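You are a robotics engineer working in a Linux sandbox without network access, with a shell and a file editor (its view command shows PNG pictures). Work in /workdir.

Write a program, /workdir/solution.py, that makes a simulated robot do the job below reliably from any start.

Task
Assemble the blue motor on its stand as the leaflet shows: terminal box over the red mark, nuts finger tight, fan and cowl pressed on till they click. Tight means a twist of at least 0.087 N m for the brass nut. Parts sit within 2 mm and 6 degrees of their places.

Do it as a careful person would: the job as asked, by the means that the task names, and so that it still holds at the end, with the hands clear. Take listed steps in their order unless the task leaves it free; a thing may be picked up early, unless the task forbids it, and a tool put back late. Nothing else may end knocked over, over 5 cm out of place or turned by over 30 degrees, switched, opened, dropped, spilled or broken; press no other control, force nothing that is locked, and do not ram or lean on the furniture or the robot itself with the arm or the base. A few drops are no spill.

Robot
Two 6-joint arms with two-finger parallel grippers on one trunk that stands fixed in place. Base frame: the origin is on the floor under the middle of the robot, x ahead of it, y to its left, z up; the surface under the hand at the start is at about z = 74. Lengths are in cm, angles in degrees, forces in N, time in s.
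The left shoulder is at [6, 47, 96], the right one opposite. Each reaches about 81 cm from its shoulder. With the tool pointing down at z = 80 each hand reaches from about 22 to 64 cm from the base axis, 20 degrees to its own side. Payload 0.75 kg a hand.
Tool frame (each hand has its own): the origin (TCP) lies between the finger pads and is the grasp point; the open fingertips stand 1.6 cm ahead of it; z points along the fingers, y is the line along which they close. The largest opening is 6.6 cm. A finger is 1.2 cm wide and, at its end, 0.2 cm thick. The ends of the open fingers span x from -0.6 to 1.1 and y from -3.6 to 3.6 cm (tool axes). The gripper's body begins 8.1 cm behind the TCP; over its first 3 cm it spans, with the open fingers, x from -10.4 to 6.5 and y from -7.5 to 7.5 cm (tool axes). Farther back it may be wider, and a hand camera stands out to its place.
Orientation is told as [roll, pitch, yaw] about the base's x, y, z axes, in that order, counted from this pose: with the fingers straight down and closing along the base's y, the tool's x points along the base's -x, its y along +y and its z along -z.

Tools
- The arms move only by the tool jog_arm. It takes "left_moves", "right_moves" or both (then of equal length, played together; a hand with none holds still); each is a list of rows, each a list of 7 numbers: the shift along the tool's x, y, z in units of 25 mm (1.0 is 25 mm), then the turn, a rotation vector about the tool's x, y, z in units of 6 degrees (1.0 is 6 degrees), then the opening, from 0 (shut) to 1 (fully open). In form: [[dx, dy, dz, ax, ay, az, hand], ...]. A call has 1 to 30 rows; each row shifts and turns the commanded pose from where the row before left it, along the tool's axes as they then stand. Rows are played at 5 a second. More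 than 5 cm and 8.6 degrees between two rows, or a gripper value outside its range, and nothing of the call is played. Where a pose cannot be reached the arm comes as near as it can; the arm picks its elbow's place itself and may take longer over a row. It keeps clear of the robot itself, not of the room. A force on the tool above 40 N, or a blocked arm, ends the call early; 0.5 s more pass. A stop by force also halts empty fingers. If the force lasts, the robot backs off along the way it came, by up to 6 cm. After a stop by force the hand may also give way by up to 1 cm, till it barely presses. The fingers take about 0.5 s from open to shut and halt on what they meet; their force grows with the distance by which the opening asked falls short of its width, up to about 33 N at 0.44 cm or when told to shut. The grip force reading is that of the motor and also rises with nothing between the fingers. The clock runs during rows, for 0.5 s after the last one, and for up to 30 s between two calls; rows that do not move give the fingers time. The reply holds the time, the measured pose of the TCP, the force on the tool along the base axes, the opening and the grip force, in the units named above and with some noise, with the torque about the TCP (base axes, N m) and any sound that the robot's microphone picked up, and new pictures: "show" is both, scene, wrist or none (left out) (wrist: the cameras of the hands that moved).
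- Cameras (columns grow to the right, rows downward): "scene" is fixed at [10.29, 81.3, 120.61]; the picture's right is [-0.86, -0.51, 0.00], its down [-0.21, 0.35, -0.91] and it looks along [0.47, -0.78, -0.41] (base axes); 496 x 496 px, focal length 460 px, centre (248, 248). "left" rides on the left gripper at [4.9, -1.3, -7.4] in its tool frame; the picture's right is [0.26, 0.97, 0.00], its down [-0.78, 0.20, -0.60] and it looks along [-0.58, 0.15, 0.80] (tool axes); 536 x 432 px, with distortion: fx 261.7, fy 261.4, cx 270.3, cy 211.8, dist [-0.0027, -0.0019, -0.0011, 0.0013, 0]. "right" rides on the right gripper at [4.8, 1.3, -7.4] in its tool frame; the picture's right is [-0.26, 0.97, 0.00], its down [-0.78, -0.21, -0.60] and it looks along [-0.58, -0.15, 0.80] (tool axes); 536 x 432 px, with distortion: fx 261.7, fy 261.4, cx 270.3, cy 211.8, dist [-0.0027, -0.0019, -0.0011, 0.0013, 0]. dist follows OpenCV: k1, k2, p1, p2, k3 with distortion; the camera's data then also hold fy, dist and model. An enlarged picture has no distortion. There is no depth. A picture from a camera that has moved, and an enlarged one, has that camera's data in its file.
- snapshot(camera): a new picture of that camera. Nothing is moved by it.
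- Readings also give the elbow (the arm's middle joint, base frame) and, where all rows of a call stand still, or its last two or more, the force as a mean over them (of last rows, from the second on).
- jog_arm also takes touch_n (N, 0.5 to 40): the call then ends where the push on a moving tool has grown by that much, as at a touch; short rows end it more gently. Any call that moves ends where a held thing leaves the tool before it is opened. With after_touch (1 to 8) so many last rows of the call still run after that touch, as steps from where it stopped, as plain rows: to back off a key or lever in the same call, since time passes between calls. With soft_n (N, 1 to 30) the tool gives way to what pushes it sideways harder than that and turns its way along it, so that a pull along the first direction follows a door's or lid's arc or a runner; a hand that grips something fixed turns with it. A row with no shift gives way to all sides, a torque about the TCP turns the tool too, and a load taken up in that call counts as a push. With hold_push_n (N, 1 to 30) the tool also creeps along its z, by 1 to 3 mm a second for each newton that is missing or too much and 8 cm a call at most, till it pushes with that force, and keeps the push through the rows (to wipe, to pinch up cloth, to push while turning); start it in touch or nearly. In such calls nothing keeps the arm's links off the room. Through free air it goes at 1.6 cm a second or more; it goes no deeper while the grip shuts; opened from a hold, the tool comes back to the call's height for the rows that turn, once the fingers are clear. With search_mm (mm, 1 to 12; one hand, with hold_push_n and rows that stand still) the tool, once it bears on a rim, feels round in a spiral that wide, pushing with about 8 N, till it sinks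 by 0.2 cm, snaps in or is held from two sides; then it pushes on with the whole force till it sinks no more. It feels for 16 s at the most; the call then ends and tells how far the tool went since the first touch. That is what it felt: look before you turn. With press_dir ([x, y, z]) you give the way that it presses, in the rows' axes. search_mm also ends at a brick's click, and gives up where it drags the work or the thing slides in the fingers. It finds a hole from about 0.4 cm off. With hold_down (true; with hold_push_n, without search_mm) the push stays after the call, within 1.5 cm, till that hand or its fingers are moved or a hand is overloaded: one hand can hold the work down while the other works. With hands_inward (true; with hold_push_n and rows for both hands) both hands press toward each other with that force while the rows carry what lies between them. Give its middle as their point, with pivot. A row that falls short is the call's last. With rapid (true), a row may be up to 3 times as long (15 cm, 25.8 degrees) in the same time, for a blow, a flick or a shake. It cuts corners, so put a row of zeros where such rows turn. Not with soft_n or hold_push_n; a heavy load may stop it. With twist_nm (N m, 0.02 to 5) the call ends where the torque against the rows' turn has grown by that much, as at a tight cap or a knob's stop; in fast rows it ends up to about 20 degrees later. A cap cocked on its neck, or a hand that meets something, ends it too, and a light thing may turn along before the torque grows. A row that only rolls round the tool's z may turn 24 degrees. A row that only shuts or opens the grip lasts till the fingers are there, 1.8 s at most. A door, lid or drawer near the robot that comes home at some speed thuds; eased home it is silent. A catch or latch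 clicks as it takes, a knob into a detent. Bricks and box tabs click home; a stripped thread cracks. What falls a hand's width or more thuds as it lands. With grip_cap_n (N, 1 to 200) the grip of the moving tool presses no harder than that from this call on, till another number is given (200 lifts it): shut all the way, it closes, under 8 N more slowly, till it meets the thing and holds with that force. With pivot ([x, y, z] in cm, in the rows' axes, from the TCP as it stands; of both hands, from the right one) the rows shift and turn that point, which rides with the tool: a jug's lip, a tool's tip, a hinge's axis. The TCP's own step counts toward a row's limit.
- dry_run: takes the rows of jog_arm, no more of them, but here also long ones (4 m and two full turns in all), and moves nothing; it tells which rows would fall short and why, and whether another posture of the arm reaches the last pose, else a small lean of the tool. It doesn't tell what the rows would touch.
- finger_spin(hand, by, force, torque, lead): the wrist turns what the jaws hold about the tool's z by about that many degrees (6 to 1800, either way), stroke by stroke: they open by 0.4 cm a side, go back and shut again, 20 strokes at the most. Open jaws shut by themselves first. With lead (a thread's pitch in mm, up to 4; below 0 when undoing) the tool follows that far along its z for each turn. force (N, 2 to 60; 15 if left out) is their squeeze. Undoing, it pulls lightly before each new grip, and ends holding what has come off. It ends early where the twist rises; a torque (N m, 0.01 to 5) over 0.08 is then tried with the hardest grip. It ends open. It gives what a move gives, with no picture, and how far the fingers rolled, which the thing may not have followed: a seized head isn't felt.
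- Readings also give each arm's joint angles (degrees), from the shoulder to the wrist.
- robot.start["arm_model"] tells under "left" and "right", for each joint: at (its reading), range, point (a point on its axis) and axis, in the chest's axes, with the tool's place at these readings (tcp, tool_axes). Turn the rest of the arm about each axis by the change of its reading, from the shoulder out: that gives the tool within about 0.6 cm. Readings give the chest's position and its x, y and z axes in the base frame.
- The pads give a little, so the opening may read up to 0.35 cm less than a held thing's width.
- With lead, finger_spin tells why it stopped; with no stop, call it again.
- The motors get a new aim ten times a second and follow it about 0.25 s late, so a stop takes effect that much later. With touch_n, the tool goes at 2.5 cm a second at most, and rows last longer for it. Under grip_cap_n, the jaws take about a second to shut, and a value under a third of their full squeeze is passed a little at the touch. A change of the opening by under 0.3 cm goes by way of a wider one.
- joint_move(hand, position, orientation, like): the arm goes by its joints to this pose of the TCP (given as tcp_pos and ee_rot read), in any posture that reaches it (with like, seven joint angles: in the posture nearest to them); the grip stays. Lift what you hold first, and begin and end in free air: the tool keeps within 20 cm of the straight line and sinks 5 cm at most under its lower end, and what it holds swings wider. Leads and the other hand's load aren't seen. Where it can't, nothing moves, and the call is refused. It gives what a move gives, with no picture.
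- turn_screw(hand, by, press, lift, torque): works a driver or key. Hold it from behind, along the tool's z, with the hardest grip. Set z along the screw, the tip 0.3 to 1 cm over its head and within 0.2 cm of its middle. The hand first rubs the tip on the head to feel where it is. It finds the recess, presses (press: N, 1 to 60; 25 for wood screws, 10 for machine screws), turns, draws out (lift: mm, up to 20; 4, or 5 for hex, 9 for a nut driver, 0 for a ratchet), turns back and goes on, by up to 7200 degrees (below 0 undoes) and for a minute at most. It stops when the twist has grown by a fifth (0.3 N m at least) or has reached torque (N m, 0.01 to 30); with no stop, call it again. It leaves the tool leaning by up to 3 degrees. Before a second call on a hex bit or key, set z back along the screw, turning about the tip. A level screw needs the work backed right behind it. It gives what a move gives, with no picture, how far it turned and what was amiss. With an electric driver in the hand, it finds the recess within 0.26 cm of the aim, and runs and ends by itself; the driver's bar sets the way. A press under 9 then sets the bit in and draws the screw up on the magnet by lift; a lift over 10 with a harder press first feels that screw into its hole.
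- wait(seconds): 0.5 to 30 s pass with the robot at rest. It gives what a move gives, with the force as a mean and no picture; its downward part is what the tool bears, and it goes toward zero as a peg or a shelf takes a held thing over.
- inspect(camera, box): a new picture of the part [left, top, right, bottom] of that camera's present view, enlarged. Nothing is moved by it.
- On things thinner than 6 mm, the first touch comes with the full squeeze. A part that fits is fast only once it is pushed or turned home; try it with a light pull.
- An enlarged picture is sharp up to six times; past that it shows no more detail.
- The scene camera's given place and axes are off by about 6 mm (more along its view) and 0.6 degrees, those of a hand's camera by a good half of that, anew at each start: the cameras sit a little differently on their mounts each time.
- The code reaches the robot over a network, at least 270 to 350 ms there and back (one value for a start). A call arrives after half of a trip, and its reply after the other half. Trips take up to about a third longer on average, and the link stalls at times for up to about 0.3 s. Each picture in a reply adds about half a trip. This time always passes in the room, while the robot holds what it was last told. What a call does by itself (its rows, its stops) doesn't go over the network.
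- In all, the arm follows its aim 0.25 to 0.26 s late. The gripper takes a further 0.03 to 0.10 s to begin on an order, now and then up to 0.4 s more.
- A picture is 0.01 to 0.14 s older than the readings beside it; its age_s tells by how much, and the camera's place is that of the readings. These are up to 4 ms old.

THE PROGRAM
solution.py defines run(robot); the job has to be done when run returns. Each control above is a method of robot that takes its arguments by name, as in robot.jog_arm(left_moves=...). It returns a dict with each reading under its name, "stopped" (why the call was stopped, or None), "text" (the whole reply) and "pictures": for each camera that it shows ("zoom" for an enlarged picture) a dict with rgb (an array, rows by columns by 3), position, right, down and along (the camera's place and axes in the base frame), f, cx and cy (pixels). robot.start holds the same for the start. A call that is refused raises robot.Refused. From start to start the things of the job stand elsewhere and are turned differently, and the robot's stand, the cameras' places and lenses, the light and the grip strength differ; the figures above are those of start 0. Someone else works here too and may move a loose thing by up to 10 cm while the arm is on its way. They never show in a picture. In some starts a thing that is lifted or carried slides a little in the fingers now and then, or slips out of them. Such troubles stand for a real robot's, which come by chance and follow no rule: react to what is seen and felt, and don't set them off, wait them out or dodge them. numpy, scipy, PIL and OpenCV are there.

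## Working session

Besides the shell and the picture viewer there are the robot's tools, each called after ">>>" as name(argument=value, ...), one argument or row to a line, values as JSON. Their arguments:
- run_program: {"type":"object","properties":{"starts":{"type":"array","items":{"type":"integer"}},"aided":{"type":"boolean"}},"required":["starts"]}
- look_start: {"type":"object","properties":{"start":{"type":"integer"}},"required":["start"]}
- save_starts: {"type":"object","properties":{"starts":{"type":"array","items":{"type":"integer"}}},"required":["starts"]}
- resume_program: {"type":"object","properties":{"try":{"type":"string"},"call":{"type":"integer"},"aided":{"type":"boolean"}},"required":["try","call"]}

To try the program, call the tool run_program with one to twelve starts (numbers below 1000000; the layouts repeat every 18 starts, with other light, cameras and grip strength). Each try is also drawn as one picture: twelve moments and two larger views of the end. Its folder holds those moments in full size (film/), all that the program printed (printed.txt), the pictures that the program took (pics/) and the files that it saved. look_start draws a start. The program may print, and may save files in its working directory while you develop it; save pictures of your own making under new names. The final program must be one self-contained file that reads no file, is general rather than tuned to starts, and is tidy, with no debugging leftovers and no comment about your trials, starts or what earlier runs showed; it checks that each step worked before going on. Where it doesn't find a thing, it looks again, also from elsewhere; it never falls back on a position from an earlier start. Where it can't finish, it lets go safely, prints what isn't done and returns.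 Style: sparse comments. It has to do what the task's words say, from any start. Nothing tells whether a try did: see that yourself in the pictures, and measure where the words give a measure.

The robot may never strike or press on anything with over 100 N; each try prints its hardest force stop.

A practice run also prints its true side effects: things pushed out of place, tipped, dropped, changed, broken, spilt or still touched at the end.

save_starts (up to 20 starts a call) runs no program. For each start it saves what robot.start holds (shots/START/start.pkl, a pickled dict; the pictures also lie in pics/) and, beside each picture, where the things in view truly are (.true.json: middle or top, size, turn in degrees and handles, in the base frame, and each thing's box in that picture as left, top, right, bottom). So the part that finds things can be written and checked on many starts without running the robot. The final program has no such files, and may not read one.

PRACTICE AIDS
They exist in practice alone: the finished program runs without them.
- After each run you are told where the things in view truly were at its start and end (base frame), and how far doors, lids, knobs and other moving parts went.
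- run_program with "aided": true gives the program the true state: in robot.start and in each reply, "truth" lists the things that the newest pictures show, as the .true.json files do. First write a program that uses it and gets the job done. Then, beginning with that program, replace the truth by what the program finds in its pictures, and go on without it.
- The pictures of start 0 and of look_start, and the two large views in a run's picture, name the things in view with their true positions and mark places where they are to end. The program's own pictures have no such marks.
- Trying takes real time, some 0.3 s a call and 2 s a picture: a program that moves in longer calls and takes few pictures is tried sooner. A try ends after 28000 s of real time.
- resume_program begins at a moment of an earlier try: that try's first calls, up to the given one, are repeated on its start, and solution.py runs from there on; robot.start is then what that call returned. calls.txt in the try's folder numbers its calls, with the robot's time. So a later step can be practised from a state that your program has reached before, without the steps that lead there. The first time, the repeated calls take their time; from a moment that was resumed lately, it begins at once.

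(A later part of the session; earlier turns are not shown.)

View /tmp/a.png

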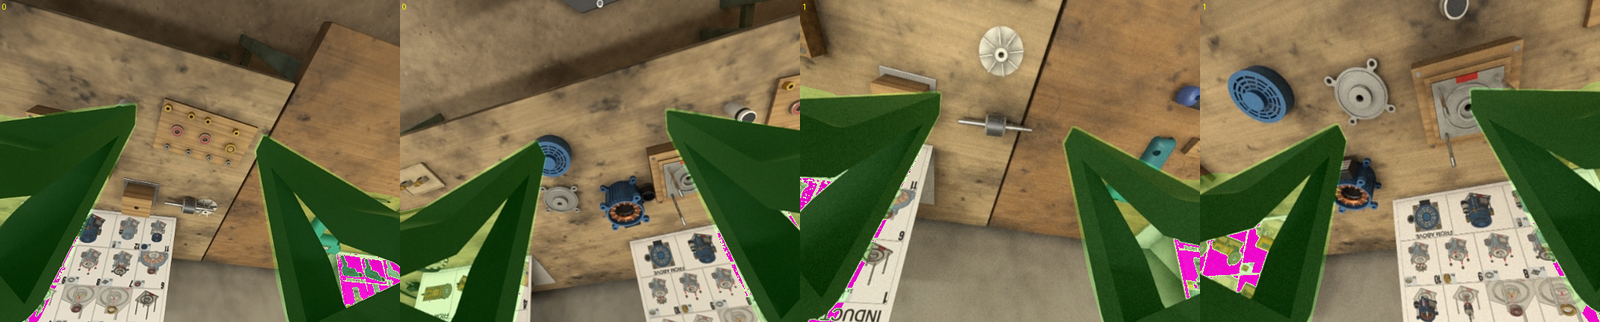

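```bash
cd /workdir && ls && ls src dev runs && wc -l src/*.py
```

```text
dev
pics
runs
shots
solution.py
src
start0
truth_all.txt
dev:
eng.py
ld.py
lib0.py
meas.py
mont.py
stand0.py
t1.py
t2.py
t3.py
t4.py
t5.py
t6.py
t7.py
t8.py

runs:
002_start0
003_start2
004_start2
005_start2
006_start2

src:
a_geom.py
b_parts.py
c_vision.py
d_arm.py
e_world.py
  217 src/a_geom.py
  155 src/b_parts.py
  141 src/c_vision.py
  187 src/d_arm.py
  189 src/e_world.py
  889 total
```

```bash
cd /workdir && cat src/a_geom.py src/b_parts.py
```

```text
"""Assembles the induction motor on its stand. Lengths are in cm, angles in degrees."""
import math

import cv2
import numpy as np
from scipy.linalg import block_diag
from scipy.spatial import ConvexHull
from scipy.spatial.transform import Rotation

BENCH = 74.0
UP = np.array([0.0, 0.0, 1.0])


# ---------------------------------------------------------------- frames

def norm(v):
    return float(np.linalg.norm(v))


def unit(v):
    v = np.asarray(v, float)
    return v / (np.linalg.norm(v, axis=-1, keepdims=True) + 1e-12)


def wrap(angle, period=360.0):
    return (angle + period / 2) % period - period / 2


def heading(v):
    return math.degrees(math.atan2(v[1], v[0]))


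def angle_between(a, b):
    return math.degrees(math.acos(np.clip(unit(a) @ unit(b), -1, 1)))


def rot(vector):
    return cv2.Rodrigues(np.radians(np.asarray(vector, float)))[0]


def rotvec(R):
    v = np.array([R[2, 1] - R[1, 2], R[0, 2] - R[2, 0], R[1, 0] - R[0, 1]]) / 2
    cos = (np.trace(R[:3, :3]) - 1) / 2
    if cos < -0.99:
        return np.degrees(Rotation.from_matrix(R[:3, :3]).as_rotvec())
    return unit(v) * math.degrees(math.atan2(norm(v), cos))


def rot_y(a):
    c, s = math.cos(math.radians(a)), math.sin(math.radians(a))
    return np.array([[c, 0, s], [0, 1, 0], [-s, 0, c]])


def rot_z(a):
    c, s = math.cos(math.radians(a)), math.sin(math.radians(a))
    return np.array([[c, -s, 0], [s, c, 0], [0, 0, 1]])


def swing(a, b):
    """The least rotation that takes direction a to direction b."""
    return rot(unit(np.cross(a, b)) * angle_between(a, b))


def frame(p=(0, 0, 0), R=None):
    T = np.eye(4)
    T[:3, 3] = p
    if R is not None:
        T[:3, :3] = R
    return T


def inv(T):
    return frame(-T[:3, :3].T @ T[:3, 3], T[:3, :3].T)


def carry(T, points):
    return np.asarray(points, float) @ T[:3, :3].T + T[:3, 3]


def shifted(T, d):
    return frame(T[:3, 3] + d, T[:3, :3])


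def nudged(T, d):
    """T shifted by d[:3] and turned by d[3:] about its own origin, along the outer axes."""
    return frame(T[:3, 3] + d[:3], rot(d[3:]) @ T[:3, :3])


def gap_to(A, B):
    """The nudge that takes A to B."""
    return np.r_[B[:3, 3] - A[:3, 3], rotvec(B[:3, :3] @ A[:3, :3].T)]


# ---------------------------------------------------------------- shapes

def ring(radius, z, n):
    a = (np.arange(n) + 0.5) * 2 * np.pi / n
    return np.c_[radius * np.cos(a), radius * np.sin(a), np.full(n, z)]


class Shape:
    """Turned solids and convex prisms along the local z axis, with their edges."""

    def __init__(self, spacing):
        self.spacing = spacing
        self.creases = np.zeros((0, 11))
        self.flanks = np.zeros((0, 7))
        self.skins = np.zeros((0, 6))
        self.hulls = []
        self.labels = []
        self.spots = {}

    def _crease(self, points, tangents, outward, weight, label):
        n = len(points)
        self.labels.append(label)
        rows = np.c_[points, np.broadcast_to(tangents, (n, 3)), np.broadcast_to(outward, (n, 3)),
                     np.full(n, weight), np.full(n, len(self.labels) - 1)]
        self.creases = np.r_[self.creases, rows]

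    def turned(self, profile, at=(0, 0), weight=1.0):
        """The profile runs up the outside and down the inside: (radius, z[, edge weight])."""
        pts = np.array([p[:2] for p in profile], float)
        along = unit(np.diff(pts, axis=0))
        normals = np.c_[along[:, 1], -along[:, 0]]
        for i, (r, z) in enumerate(pts):
            w = weight * (profile[i][2] if len(profile[i]) > 2 else 1)
            if r > 0 and w > 0:
                a = np.linspace(0, 2 * np.pi, max(14, int(2 * np.pi * r / self.spacing)), endpoint=False)
                out = np.c_[np.cos(a), np.sin(a), 0 * a]
                nr, nz = unit(normals[max(i - 1, 0)] + normals[min(i, len(normals) - 1)])
                self._crease(out * r + [*at, z], np.cross(UP, out), out * nr + UP * nz, w, ('ring', r, z))
        for (r0, z0), (r1, z1) in zip(pts, pts[1:]):
            self.skins = np.r_[self.skins, [[*at, r0, z0, r1, z1]]]
            n = int((z1 - z0) / self.spacing)
            if n > 0 and weight > 0:
                self.labels.append(('flank', r0, z0))
                rows = [[*at, r0 + (r1 - r0) * t, z0 + (z1 - z0) * t, (r1 - r0) / (z1 - z0), weight,
                         len(self.labels) - 1] for t in (np.arange(n) + 0.5) / n]
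                self.flanks = np.r_[self.flanks, rows]
        return self

    def line(self, a, b, outward=UP, weight=1.0):
        a, b = np.array(a, float), np.array(b, float)
        n = max(2, int(norm(b - a) / self.spacing))
        t = (np.arange(n)[:, None] + 0.8) / (n + 0.6)
        side = unit(np.array(outward) * [1, 1, 0])
        self._crease(a + (b - a) * t, unit(b - a), unit(outward), weight,
                     ('line', round(a @ side, 3), (a[2] + b[2]) / 2))
        return self

    def prism(self, corners, z0, z1, weights=(1, 1, 1)):
        """Corners run anticlockwise; the weights are those of the bottom, upright and top edges."""
        c = np.c_[np.array(corners, float), np.zeros(len(corners))]
        after = np.roll(c, -1, axis=0)
        out = unit(np.cross(after - c, UP))
        self.hulls.append(np.r_[np.c_[out, (out * c).sum(1)], [[0, 0, 1, z1], [0, 0, -1, -z0]]])
        for i, (a, b) in enumerate(zip(c, after)):
            edges = ((a + UP * z0, b + UP * z0, out[i] - 0.01 * UP), (a + UP * z0, a + UP * z1, out[i] + out[i - 1]),
                     (a + UP * z1, b + UP * z1, out[i] + UP))
            for edge, w in zip(edges, weights):
                if w > 0:
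                    self.line(*edge, w)
        return self

    def box(self, x0, x1, y0, y1, z0, z1, weights=(1, 1, 1)):
        return self.prism([(x0, y0), (x1, y0), (x1, y1), (x0, y1)], z0, z1, weights)

    def hull(self, points):
        self.hulls.append(ConvexHull(points).equations * [1, 1, 1, -1])
        return self

    def paint(self, colour, radius, z, at=(0, 0)):
        """A ring of points at which the surface has this colour."""
        self.spots[colour] = np.r_[self.spots.get(colour, np.zeros((0, 3))), ring(radius, z, 8) + [*at, 0]]
        return self

    def outline(self, eye):
        """Edge samples that the eye sees, as rows: point, tangent, outward direction, weight, edge number."""
        rows = [self.creases]
        f = self.flanks
        towards = eye[:2] - f[:, :2]
        cos = (f[:, 2] + f[:, 4] * (eye[2] - f[:, 3])) / (np.linalg.norm(towards, axis=1) + 1e-9)
        keep = np.abs(cos) < 0.9
        f, towards, cos = f[keep], towards[keep], cos[keep]
        for side in (-1, 1):
            a = np.arctan2(towards[:, 1], towards[:, 0]) + side * np.arccos(cos)
            out = np.c_[np.cos(a), np.sin(a), 0 * a]
            rows.append(np.c_[f[:, [0, 1, 3]] + out * f[:, 2:3], unit(out * f[:, 4:5] + UP), out, f[:, 5:7]])
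        rows = np.concatenate(rows)
        return rows[~self.hides(rows[:, :3] + 0.02 * rows[:, 6:9] + 0.003 * UP, eye)]

    def hides(self, points, eye):
        """Which points have this shape between them and the eye."""
        d = eye - points
        d[np.abs(d) < 1e-7] = 1e-7
        x, y, r0, z0, r1, z1 = self.skins.T
        px, py, pz = points[:, 0:1] - x, points[:, 1:2] - y, points[:, 2:3] - z0
        dx, dy, dz = d[:, 0:1], d[:, 1:2], d[:, 2:3]
        flat = np.abs(z1 - z0) < 1e-6
        t = -pz / dz
        r = np.hypot(px + t * dx, py + t * dy)
        hit = flat & (t > 0) & (t < 1) & ((r - r0) * (r - r1) < 0)
        slope = (r1 - r0) / np.where(flat, 1, z1 - z0)
        radius, rate = r0 + slope * pz, slope * dz
        a = dx * dx + dy * dy - rate * rate + 1e-12
        b = px * dx + py * dy - radius * rate
        square = b * b - a * (px * px + py * py - radius * radius)
        root = np.sqrt(np.maximum(square, 0))
        for t in ((-b - root) / a, (-b + root) / a):
            z = pz + t * dz
            hit |= (square > 0) & (t > 0) & (t < 1) & (z * (z - z1 + z0) < 0)
        hidden = hit.any(1)
        for planes in self.hulls:
            rate = d @ planes[:, :3].T + 1e-12
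            t = (planes[:, 3] - points @ planes[:, :3].T) / rate
            hidden |= np.where(rate < 0, t, 0).max(1, initial=0) < np.where(rate > 0, t, 1).min(1, initial=1)
        return hidden


# ---------------------------------------------------------------- the parts

DECK = BENCH + 4.0
TRAY_TOP = BENCH + 1.0
RODS = [(3.677 * x, 3.677 * y) for x, y in ((1, 1), (-1, -1), (1, -1), (-1, 1))]
CUP = (0, 5.85)


def stand_shape():
    """Origin in the middle of the base plate's top; x points to the red mark."""
    s = Shape(0.3).box(-7, 7, -7, 7, -4.0, -0.7, (0.2, 0.3, 0.5))
    s.box(-5.52, 5.52, -5.52, 5.52, -0.7, -0.22, (0, 0, 0.3))
    s.box(-4.7, 4.7, -4.7, 4.7, -0.3, -0.02, (0, 0, 1)).box(3.9, 4.72, -1.4, 1.4, 0, 0.02, (0, 0, 1))
    s.turned([(3.6, 0), (3.6, 0.22), (3.52, 0.3, 0), (3.35, 0.3), (3.35, 0)], weight=0.5)
    s.turned([(1.71, 0), (1.71, 0.86), (1.42, 0.87, 0), (1.35, 0.81), (1.33, 0, 0), (0.6, 0), (0, 0)])
    for x, y in RODS:
        s.turned([(0.273, 0), (0.273, 7.97, 0), (0.21, 8.05), (0, 8.05)], (x, y))
        s.turned([(0.36, -0.7, 0), (0.36, -0.63), (0, -0.63)], (6.2 * np.sign(x), 6.2 * np.sign(y)))
    return s.paint('red', 0.1, 0.06, (4.3, 0.7)).paint('red', 0.1, 0.06, (4.3, -0.7)).paint('grey', 2.6, 0.05)


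def stator_shape():
    """x points to the terminal box, y to the capacitor's cup."""
    s = Shape(0.25).turned([(4.0, 0, 0.3), (4.0, 6.6), (3.64, 6.57), (3.64, 4.6, 0), (3.46, 4.6, 0), (3.46, 5.53, 0.3),
                            (3.16, 5.84, 0.5), (2.52, 5.84, 0.5), (2.22, 5.53, 0.5), (2.2, 4.7, 0), (2.1, 4.7, 0),
                            (2.1, 1.0, 0)])
    for at in RODS:
        for z in (0, 5.7):
            s.turned([(0.74, z, 0.5), (0.74, z + 0.89), (0.43, z + 0.9, 0.5), (0.365, z + 0.83), (0.36, z, 0)], at, 1.5)
    s.turned([(1.5, 1.2, 0), (1.5, 3.48), (1.31, 3.46), (1.31, 1.4, 0), (0, 1.4)], CUP)
    s.box(3.8, 6.1, -1.96, 1.96, 1.7, 5.35, (0, 0.2, 0.2))
    return s.paint('blue', 3.82, 6.65).paint('blue', 4.05, 6.1).paint('dark', 0.8, 3.5, CUP)


def shield_shape():
    s = Shape(0.25).turned([(3.6, 0, 0), (3.6, 0.22, 0), (4.2, 0.22, 0.5), (4.2, 0.78), (3.88, 0.8, 0.3),
                            (3.88, 1.08, 0.3), (3.61, 1.15, 0.3), (3.61, 0.8, 0.3), (1.8, 0.8), (1.79, 2.06),
                            (0.58, 2.04, 2), (0.57, 1.0, 0)])
    for at in RODS:
        s.turned([(0.72, 0.22, 0.5), (0.72, 0.78), (0.44, 0.8, 0.5), (0.36, 0.71), (0.36, 0.22, 0)], at, 1.5)
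    return s.paint('grey', 2.9, 0.85).paint('grey', 1.3, 2.1)


def cowl_shape():
    slots = [(r, 3.1, 0.4) for r in (3.43, 3.1, 2.79, 2.46, 2.14, 1.82)]
    s = Shape(0.25).turned([(4.2, 0.05), (4.2, 3.1), *slots, (1.49, 3.1), (1.49, 4.1), (0, 4.1)])
    return s.paint('blue', 3.8, 3.15).paint('blue', 0.9, 4.15)


def fan_shape():
    s = Shape(0.15).turned([(3.4, 0, 0.5), (3.4, 0.15), (0.9, 0.15, 0), (0.9, 2.07, 1.5), (0.48, 2.1), (0.41, 2.02),
                            (0.41, 0, 0)])
    return s.paint('grey', 2.6, 0.2).paint('grey', 0.7, 2.15)


def rotor_shape():
    s = Shape(0.15).turned([(0, 0), (0.5, 0), (0.5, 4.65), (1.65, 4.65), (2.0, 5.1), (2.0, 7.96), (1.7, 8.37, 0.5),
                            (0.7, 8.38), (0.7, 9.68), (0.5, 9.7, 0.5), (0.5, 11.68), (0.4, 11.72, 0.5), (0.4, 13.46),
                            (0, 13.5)])
    return s.paint('dark', 2.05, 7.2).paint('dark', 2.05, 6.0).paint('grey', 1.3, 8.45)


def capacitor_shape():
    s = Shape(0.15).turned([(0, 0), (1.25, 0), (1.25, 3.58), (1.25, 4.39), (1.25, 5.05), (1.05, 5.21), (0, 5.21)])
    return s.paint('dark', 0.6, 5.26).paint('dark', 1.3, 4.0).paint('pale', 1.3, 2.2)


def bearing_shape():
    s = Shape(0.1).turned([(0.5, 0, 0.5), (1.3, 0, 0.5), (1.3, 0.79), (1.08, 0.81, 1.5), (0.71, 0.81), (0.51, 0.78),
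                           (0.5, 0, 0)])
    return s.paint('red', 0.9, 0.85)


def spacer_shape():
    s = Shape(0.1).turned([(0.72, 0, 0), (1.25, 0), (1.25, 0.4), (0.8, 0.4), (0.72, 0, 0)])
    return s.paint('brass', 1.02, 0.44)


def washer_shape():
    s = Shape(0.06).turned([(0.35, 0, 0), (0.7, 0, 0.5), (0.7, 0.2), (0.35, 0.2, 0.7), (0.35, 0, 0)])
    return s.paint('grey', 0.53, 0.24)


def nut_shape():
    """The flats face x."""
    corners = [rot_z(30 + 60 * i)[:2, 0] * 0.693 for i in range(6)]
    s = Shape(0.07).prism(corners, 0, 1.1, (0.7, 0.7, 1)).turned([(0.4, 1.1, 0), (0.315, 1.1, 1.5), (0, 1.1)])
    return s.paint('brass', 0.47, 1.14)


def block_shape():
    s = Shape(0.3).box(-3, 3, -3, 3, 0.3, 4.7, (0.5, 1, 1)).box(-4, 4, -4, 4, 0, 0.3, (0, 0, 1))
    return s.turned([(1, 4.7, 0), (0.58, 4.7, 3), (0, 4.7)]).paint('dark', 0.2, 4.75)


def fingertip_shape(side):
    """One finger's end in the tool's frame, with the jaws shut."""
    tip = np.array([(0.1, -0.02, 1.6), (1.1, -0.02, 1.6), (1.1, 0.15, 1.6), (0.1, 0.15, 1.6)]) * [1, side, 1]
    top = np.array([(-0.7, 0.2, -0.6), (1.52, 0.2, -0.6), (1.52, 1.15, -0.6), (-0.7, 1.15, -0.6)]) * [1, side, 1]
    s = Shape(0.1).hull(np.r_[tip, top])
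    for i in range(4):
        s.line(tip[i], top[i], np.sign(tip[i] - tip.mean(0)))
        s.line(tip[i], tip[i - 1], unit(tip[i] + tip[i - 1] - 2 * tip.mean(0)) + UP)
    return s


FINGERTIPS = {side: fingertip_shape(side) for side in (-1, 1)}
# Sections of a finger: z, x from, x to, y from, y to.
FINGER = np.array([(1.6, 0.1, 1.1, 0, 0.17), (-0.6, -0.7, 1.52, 0.2, 1.15), (-3.2, -1.65, 2.1, 0.4, 2.0),
                   (-4.0, -1.95, 2.9, 0.45, 2.15), (-5.6, -2.1, 2.9, 0.45, 2.15), (-7.3, -1.6, 2.2, 0.45, 2.3)])


class Kind:
    """A sort of part. Its bulk is a list of upright cylinders: x, y, radius, z from, z to."""

    def __init__(self, name, shape, bulk, period=0, levels=(BENCH,), lying=None):
        self.name, self.shape, self.period, self.levels, self.lying = name, shape, period, levels, lying
        self.bulk = np.array(bulk, float)
        self.radius = float(max(np.hypot(x, y) + r for x, y, r, _, _ in bulk))
        self.height = float(self.bulk[:, 4].max())
        self.span = math.hypot(self.radius, self.height / 2)
        self.cloud = np.concatenate([ring(r, z, int(5 + 4 * r)) + [x, y, 0] for x, y, r, z0, z1 in bulk
                                     for z in np.linspace(z0, z1, int(2 + (z1 - z0) / 2))])


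SMALL_LEVELS = (TRAY_TOP, BENCH)
STAND = Kind('stand', stand_shape(), [(0, 0, 1.72, 0, 0.87), *[(x, y, 0.28, 0, 8.05) for x, y in RODS]], 360, (DECK,))
STATOR = Kind('stator', stator_shape(), [(0, 0, 4.15, 0, 6.6), (*CUP, 1.5, 1.2, 3.5), (5.1, 1, 1.15, 1.7, 5.35),
                                         (5.1, -1, 1.15, 1.7, 5.35), *[(x, y, 0.75, 0, 6.6) for x, y in RODS]], 360)
SHIELD = Kind('end shield', shield_shape(), [(0, 0, 4.2, 0, 0.8), (0, 0, 1.8, 0, 2.1),
                                             *[(x, y, 0.72, 0.2, 0.8) for x, y in RODS]], 90)
COWL = Kind('cowl', cowl_shape(), [(0, 0, 4.2, 0, 3.1), (0, 0, 1.5, 3.1, 4.1)])
FAN = Kind('fan', fan_shape(), [(0, 0, 3.4, 0, 1.15), (0, 0, 0.9, 0, 2.1)])
ROTOR = Kind('rotor', rotor_shape(), [(0, 0, 0.5, 0, 13.5), (0, 0, 2.0, 4.7, 8.35)], lying=2.0)
CAPACITOR = Kind('capacitor', capacitor_shape(), [(0, 0, 1.25, 0, 5.2)], lying=1.25)
BEARING = Kind('bearing', bearing_shape(), [(0, 0, 1.3, 0, 0.8)], levels=SMALL_LEVELS)
SPACER = Kind('spacer ring', spacer_shape(), [(0, 0, 1.25, 0, 0.4)], levels=(TRAY_TOP + 0.7, *SMALL_LEVELS))
WASHER = Kind('washer', washer_shape(), [(0, 0, 0.7, 0, 0.2)], levels=(TRAY_TOP + 0.9, *SMALL_LEVELS))
NUT = Kind('nut', nut_shape(), [(0, 0, 0.69, 0, 1.1)], 60, SMALL_LEVELS, lying=0.6)
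BLOCK = Kind('wooden block', block_shape(), [(x, y, 2.2, 0, 4.7) for x in (-1.4, 1.4) for y in (-1.4, 1.4)], 90)


def spread(xy, z, tilt, turn):
    return np.diag(np.square([xy, xy, z, tilt, tilt, turn]))


class Thing:
    """A part and its pose, told relative to what carries it: 'bench', 'stand', 'left' or 'right'."""

    def __init__(self, kind, anchor, local, doubt=None, shape=None):
        self.kind, self.anchor, self.local, self.doubt = kind, anchor, local, doubt
        self.shape = shape or kind.shape
        self.match = self.seen = self.tint = 0.0
```

```bash
cd /workdir && cat src/c_vision.py src/d_arm.py
```

```text
# ---------------------------------------------------------------- pictures

class View:
    """One picture, with the best known pose of its camera."""

    def __init__(self, picture):
        self.f, self.centre = picture['f'], np.array([picture['cx'], picture['cy']])
        self.rgb = np.ascontiguousarray(picture['rgb'])
        if 'dist' in picture:
            ideal = np.array([[self.f, 0, self.centre[0]], [0, self.f, self.centre[1]], [0, 0, 1]])
            lens = ideal.copy()
            lens[1, 1] = picture['fy']
            maps = cv2.initUndistortRectifyMap(lens, np.array(picture['dist'], float), None, ideal,
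                                               self.rgb.shape[1::-1], cv2.CV_32FC1)
            self.rgb = cv2.remap(self.rgb, *maps, cv2.INTER_CUBIC, borderMode=cv2.BORDER_REPLICATE)
        u, _, vt = np.linalg.svd(np.array([picture['right'], picture['down'], picture['along']], float).T)
        self.read = frame(picture['position'], u @ vt)
        self.pose = self.read
        self.size = np.array(self.rgb.shape[1::-1])
        self.free = np.ones(self.rgb.shape[:2], np.uint8)
        self.cache = {}
        tone = cv2.GaussianBlur(np.log(self.rgb.astype(np.float32) + 30), (0, 0), 0.9)
        self.gx = cv2.Sobel(tone, cv2.CV_32F, 1, 0, scale=0.125)
        self.gy = cv2.Sobel(tone, cv2.CV_32F, 0, 1, scale=0.125)
        self.grain = max(0.005, float(np.median(np.sqrt((self.gx[::3, ::3] ** 2 + self.gy[::3, ::3] ** 2).sum(2)))))

    def pixels(self, local):
        return self.centre + self.f * local[..., :2] / np.maximum(local[..., 2:], 0.3)

    def project(self, points):
        return self.pixels(carry(inv(self.pose), points))

    def shows(self, uv, margin=3):
        inside = ((uv > margin) & (uv < self.size - 1 - margin)).all(-1)
        at = np.clip(np.rint(uv).astype(int), 0, self.size - 1)
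        return inside & (self.free[at[..., 1], at[..., 0]] > 0)

    def normals(self, local, tangents):
        t = tangents[:, :2] - local[:, :2] / local[:, 2:] * tangents[:, 2:]
        return unit(np.c_[-t[:, 1], t[:, 0]])

    def edges_across(self, uv, normals, reach):
        """Places and strengths of the edges met along each normal."""
        steps = np.arange(-reach - 1, reach + 2)
        at = (uv[:, None] + normals[:, None] * steps[:, None]).astype(np.float32)
        gx, gy = (cv2.remap(g, at, None, cv2.INTER_LINEAR) for g in (self.gx, self.gy))
        nx, ny = normals[:, 0, None, None], normals[:, 1, None, None]
        across = np.sqrt(((gx * nx + gy * ny) ** 2).sum(2))
        along = np.sqrt(((gy * nx - gx * ny) ** 2).sum(2))[:, 1:-1]
        before, here, after = across[:, :-2], across[:, 1:-1], across[:, 2:]
        peak = (here >= before) & (here > after) & (here > 2 * along) & (here > 1.8 * self.grain)
        peak &= cv2.remap(self.free, at, None, cv2.INTER_NEAREST)[:, 1:-1] > 0
        offset = steps[1:-1] + peak * 0.5 * (before - after) / (before - 2 * here + after - 1e-9)
        return offset, peak * here ** 2 / (here ** 2 + (5 * self.grain) ** 2)

    def field(self, blur):
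        """Edge directions as doubled angles, so that they can be blurred and summed."""
        blur = round(1.4 ** round(math.log(max(blur, 0.7), 1.4)), 1)
        if blur not in self.cache:
            xx, yy, xy = (self.gx ** 2).sum(2), (self.gy ** 2).sum(2), (self.gx * self.gy).sum(2)
            scale = self.free / (xx + yy + (4 * self.grain) ** 2)
            self.cache[blur] = cv2.GaussianBlur(np.dstack([(xx - yy) * scale, 2 * xy * scale]), (0, 0), blur)
        return self.cache[blur]

    def colour(self, name):
        if name not in self.cache:
            r, g, b = cv2.split(np.log(cv2.GaussianBlur(self.rgb, (0, 0), 0.7).astype(np.float32) + 6))
            light = g - np.median(g[self.free > 0])
            tests = {'grey': lambda: np.minimum(np.minimum(0.4 - r + b, 0.25 + r - b), light + 0.9),
                     'pale': lambda: np.minimum(np.minimum(0.52 - r + b, 0.25 + r - b), light + 0.7),
                     'blue': lambda: b - r - 0.25,
                     'red': lambda: np.minimum(r - g - 0.35, r - 2 * g + b - 0.15),
                     'brass': lambda: np.minimum(g - b - 0.55, 3 * g - 2 * r - b - 0.1),
                     'dark': lambda: -0.3 - light}
            self.cache[name] = np.clip(0.5 + tests[name]() / 0.16, 0, 1).astype(np.float32)
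        return self.cache[name]

    def edges_of(self, shape, M, blockers=()):
        """The outline that the picture should show of a shape at M in the camera's frame."""
        rows = shape.outline(inv(M)[:3, 3])
        local = carry(M, rows[:, :3])
        keep = self.shows(self.pixels(local))
        lifted = carry(M, rows[:, :3] + 0.03 * rows[:, 6:9] + 0.03 * UP)
        for other, N in blockers:
            keep[keep] = ~other.hides(carry(inv(N), lifted[keep]), inv(N)[:3, 3])
        return rows[keep], rows[keep, 9].sum() / (rows[:, 9].sum() + 1e-9)

    def tint(self, shape, M, shifts=np.zeros((1, 3))):
        """How well the colours agree, for each shift of the shape."""
        worst, counted = np.ones(len(shifts)), np.zeros(len(shifts))
        for name, spots in shape.spots.items():
            spots = spots[~shape.hides(spots, inv(M)[:3, 3])]
            if len(spots):
                uv = self.pixels(carry(M, spots) + shifts[:, None]).astype(np.float32)
                shown = self.shows(uv)
                hits = cv2.remap(self.colour(name), uv, None, cv2.INTER_LINEAR) * shown
                worst = np.minimum(worst, (hits.sum(1) + 0.3) / (shown.sum(1) + 0.5))
                counted += shown.sum(1)
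        return worst * (counted >= 4)

    def likeness(self, rows, M, shifts, blur):
        """How well the edges agree, for each shift of the outline."""
        rows = rows[::len(rows) // 160 + 1]
        local = carry(M, rows[:, :3])
        nx, ny = self.normals(local, rows[:, 3:6] @ M[:3, :3].T).T
        pattern = np.c_[nx * nx - ny * ny, 2 * nx * ny] * rows[:, 9:10] / rows[:, 9].sum()
        uv = self.pixels(local.astype(np.float32) + shifts[:, None].astype(np.float32)).astype(np.float32)
        return cv2.remap(self.field(blur), uv, None, cv2.INTER_LINEAR).reshape(len(shifts), -1) @ pattern.ravel()

    def candidates(self, shape, rests, centre, radius, step, count):
        """The likeliest poses of a shape that lies in one of the given ways near centre."""
        into = inv(self.pose)
        tile = min(2 * radius, 8.0)
        line = np.arange(-tile / 2 + step / 2, tile / 2, step)
        grid = np.array([(x, y, 0) for x in line for y in line])
        shifts = grid @ into[:3, :3].T
        n = math.ceil(2 * radius / tile)
        found = []
        for i, j in np.ndindex(n, n):
            middle = np.r_[centre[:2] + (np.array([i, j]) - (n - 1) / 2) * tile, 0]
            for rest in rests:
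                M = into @ shifted(rest, middle)
                if M[2, 3] < 5 or (np.abs(self.pixels(M[:3, 3]) - self.size / 2) >
                                   self.size / 2 + (tile + 4) * self.f / M[2, 3]).any():
                    continue
                tint = self.tint(shape, M, shifts)
                keep = np.flatnonzero(tint > 0.45)
                if len(keep):
                    blur = max(0.7, 0.5 * step * self.f / M[2, 3])
                    score = self.likeness(shape.outline(inv(M)[:3, 3]), M, shifts[keep], blur) * tint[keep]
                    score *= math.hypot(1, blur / 2)
                    found += [(score[k], shifted(rest, middle + grid[keep[k]])) for k in np.argsort(-score)[:25]]
        best = []
        for _, T in sorted(found, key=lambda f: -f[0]):
            if all(norm(T[:3, 3] - B[:3, 3]) > 3 * step or np.trace(T[:3, :3].T @ B[:3, :3]) < 2 for B in best):
                best.append(T)
                if len(best) == count:
                    break
        return best


# ---------------------------------------------------------------- the arms

POINT_DOWN = np.diag([-1.0, 1.0, -1.0])
ELBOW = np.array([5.955, 0, 30.0])
FOREARM, WRIST, WIDEST = 30.0, 19.975, 6.6
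JOINT_LOW = np.array([-120, -80, 10, -110, 12, -166])
JOINT_HIGH = np.array([120, 66.5, 165, 110, 122, 166])


class Trouble(Exception):
    """A step did not work out."""


def attitude(yaw, lean):
    """Fingers down, their tips swung forward by lean about the line along which they close."""
    return rot_z(yaw) @ rot_y(-lean) @ POINT_DOWN


class Hand:
    """Kinematics, readings and motion of one arm. Poses are true ones unless they are called read or aim."""

    def __init__(self, robot, name, errors):
        self.robot, self.name, self.errors = robot, name, errors
        self.side = 1 if name == 'right' else -1
        self.shoulder = np.array([6, -47 * self.side, 96.0])
        self.take(robot.start)
        self.mount = inv(self.forward(self.q)) @ View(robot.start['pictures'][name]).read
        self.aim, self.aim_known = self.forward(self.q), False
        self.opening = 1.0
        self.load = None
        self.heard = ''

    def forward(self, q):
        upper = rot_z(self.side * q[0]) @ rot_y(q[1])
        fore = upper @ rot_y(q[2])
        R = fore @ rot_z(self.side * q[3]) @ rot_y(q[4]) @ rot_z(self.side * q[5])
        return frame(self.shoulder + upper @ ELBOW + fore[:, 2] * FOREARM + R[:, 2] * WRIST, R)

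    def stretch(self, T):
        return norm(T[:3, 3] - WRIST * T[:3, 2] - self.shoulder)

    def inverse(self, T):
        w = T[:3, 3] - WRIST * T[:3, 2] - self.shoulder
        a, crook = norm(ELBOW), angle_between(ELBOW, UP)
        d = min(norm(w), a + FOREARM - 0.01)
        bend = math.degrees(math.acos((d * d - a * a - FOREARM ** 2) / (2 * a * FOREARM))) + crook
        lift = math.degrees(math.acos(w[2] / norm(w)) - math.acos((d * d + a * a - FOREARM ** 2) / (2 * a * d))) - crook
        M = (rot_z(heading(w)) @ rot_y(lift + bend)).T @ T[:3, :3]
        return np.array([self.side * heading(w), lift, bend, self.side * heading(M[:, 2]),
                         math.degrees(math.acos(np.clip(M[2, 2], -1, 1))), self.side * heading([-M[2, 0], M[2, 1]])])

    def reaches(self, T, stretch=59.6):
        if self.stretch(T) > stretch or T[0, 3] < 21:
            return False
        q = self.inverse(T)
        return bool((q > JOINT_LOW).all() and (q < JOINT_HIGH).all())

    def leaned_to_reach(self, T):
        """T, with the tool leaned away from the shoulder as far as reaching it needs."""
        axis = unit(np.cross(T[:3, 3] - self.shoulder, UP))
        for lean in range(0, 70):
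            for way in (1, -1):
                leaned = nudged(T, np.r_[0, 0, 0, axis * lean * way])
                if self.reaches(leaned, 60.0):
                    return leaned
        return None

    def jacobian(self, q):
        T = self.forward(q)
        return np.array([gap_to(T, self.forward(q + d)) for d in np.eye(6) * 0.01]).T * 100

    def joints_at(self, read, q):
        """Sharpens the coarsely told joint angles with the finely told pose."""
        weights = np.array([150, 150, 150, 30, 30, 30])[:, None]
        J = self.jacobian(q) * weights
        return q + np.linalg.solve(J.T @ J + np.eye(6) * 100, J.T @ (gap_to(self.forward(q), read) * weights[:, 0]))

    def take(self, reply):
        key = self.name + '_'
        R = Rotation.from_euler('xyz', reply[key + 'ee_rot'], degrees=True).as_matrix() @ POINT_DOWN
        self.q = self.joints_at(frame(reply[key + 'tcp_pos'], R), np.delete(reply[key + 'joint angles'], 2))
        self.gap = reply[key + 'finger_gap']
        self.force = np.array(reply.get(key + 'mean force', reply[key + 'force']))
        self.torque = np.array(reply[key + 'wrist_torque'])

    def play_of(self, q, errors=None):
        """True less read joint angles: fixed offsets, sag under the arm's weight, and what was last seen on top."""
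        e = self.errors if errors is None else errors
        upper, fore, tool = np.sin(np.radians([q[1] + 11, q[1] + q[2], q[1] + q[2] + q[4]]))
        return e[:6] + e[15:21] + [0, e[12] * (upper + 0.7 * fore - 1.3), e[13] * (fore - 1), 0, e[14] * tool, 0]

    def tool(self, q=None, errors=None):
        q = self.q if q is None else q
        return self.forward(q + self.play_of(q, errors))

    def eye(self, errors=None):
        """The camera in the tool's frame."""
        return nudged(self.mount, (self.errors if errors is None else errors)[6:12])

    def joints_for(self, T):
        q = self.inverse(T)
        return q - self.play_of(q)

    def send(self, aims, openings=None, **options):
        """Plays the aims as rows and tells why the arm stopped early, if it did."""
        rows, ends, at = [], [], self.aim
        for aim, opening in zip(aims, openings or [self.opening] * len(aims)):
            move, start = gap_to(at, aim), at
            n = max(1, math.ceil(norm(move[:3]) / 4.5), math.ceil(norm(move[3:]) / 8.2))
            for i in range(1, n + 1):
                end = nudged(start, move * i / n)
                step = inv(at) @ end
                rows.append([*map(float, step[:3, 3] / 2.5), *map(float, rotvec(step) / 6), float(opening)])
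                ends.append(end)
                at = end
        for first in range(0, len(rows), 30):
            batch = rows[first:first + 30]
            reply = self.robot.jog_arm(**{self.name + '_moves': batch}, **options)
            self.take(reply)
            self.heard += reply['text']
            self.aim, self.opening = ends[first + len(batch) - 1], batch[-1][6]
            why = reply['stopped'] or next((key for key in reply if 'out of reach' in key), None)
            if why:
                self.aim, self.aim_known = self.forward(self.q), False
                return why
        return None

    def resync(self):
        """Makes the commanded pose a known one again; only for free air."""
        if not self.aim_known:
            read = self.forward(self.q)
            angles = Rotation.from_matrix(read[:3, :3] @ POINT_DOWN).as_euler('xyz', degrees=True)
            try:
                self.take(self.robot.joint_move(hand=self.name, position=read[:3, 3].tolist(),
                                                orientation=angles.tolist(), like=np.insert(self.q, 2, 0).tolist()))
                self.aim, self.aim_known = read, True
            except self.robot.Refused:
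                pass

    @staticmethod
    def shoulder_lead(q, way):
        """How far the shoulder's aim has to run ahead of it to overcome its friction."""
        return 0.4 if way > 0 else -np.interp(q[1], [0, 15, 28, 60], [0.3, 0.6, 1.5, 1.8])

    def follow(self, poses):
        aims, last, way = [], self.q, 1
        for T in poses:
            q = self.joints_for(T)
            way = np.sign(q[1] - last[1]) if abs(q[1] - last[1]) > 0.05 else way
            aims.append(self.forward(q + [0, self.shoulder_lead(q, way), 0, 0, 0, 0]))
            last = q
        why = self.send(aims + aims[-1:] * 2)
        if why:
            raise Trouble(f'the {self.name} arm stopped: {why}')

    def correction(self, T, point, stiff=(0.12, 0.12, 0.12)):
        """Joint steps that bring a point of the tool to where it is at T, leaving the sticky shoulder alone."""
        q = self.q.copy()
        weights = np.zeros((6, 6))
        weights[:3, :3], weights[3:, 3:] = np.diag([10, 10, 5]), np.diag(stiff) @ T[:3, :3].T
        for _ in range(2):
            here = self.tool(q) @ frame(point)
            J = self.jacobian(q + self.play_of(q))
            J[:3] += np.radians(np.cross(J[3:].T, here[:3, :3] @ point)).T
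            J[:, 1] = 0
            q += np.linalg.lstsq(weights @ J, weights @ gap_to(here, T @ frame(point)), rcond=None)[0]
        return q - self.q

    def settle(self, T, point=(0, 0, 0), within=0.04, tilt=0.8, tries=8):
        """Servos on the readings till the point of the tool is where it is at T."""
        for _ in range(tries):
            off = gap_to(self.tool() @ frame(point), T @ frame(point))
            if norm(off[:2]) < within and abs(off[2]) < 1.5 * within and norm(off[3:]) < tilt + 0.4:
                return True
            aim, step = self.inverse(self.aim), self.correction(T, point)
            if norm(gap_to(self.tool(self.q + step), T)[3:]) > tilt:
                step = self.joints_for(T) - self.q
                lacking = self.shoulder_lead(self.q, step[1]) - (aim[1] - self.q[1])
                step[1] += lacking if lacking * step[1] > 0 else 0
            if self.send([self.forward(aim + step)] * 2):
                return False
        return False

    def set_gap(self, gap, **options):
        self.send([self.aim] * 3, [float(np.clip(gap / WIDEST, 0, 1))] * 3, **options)
```

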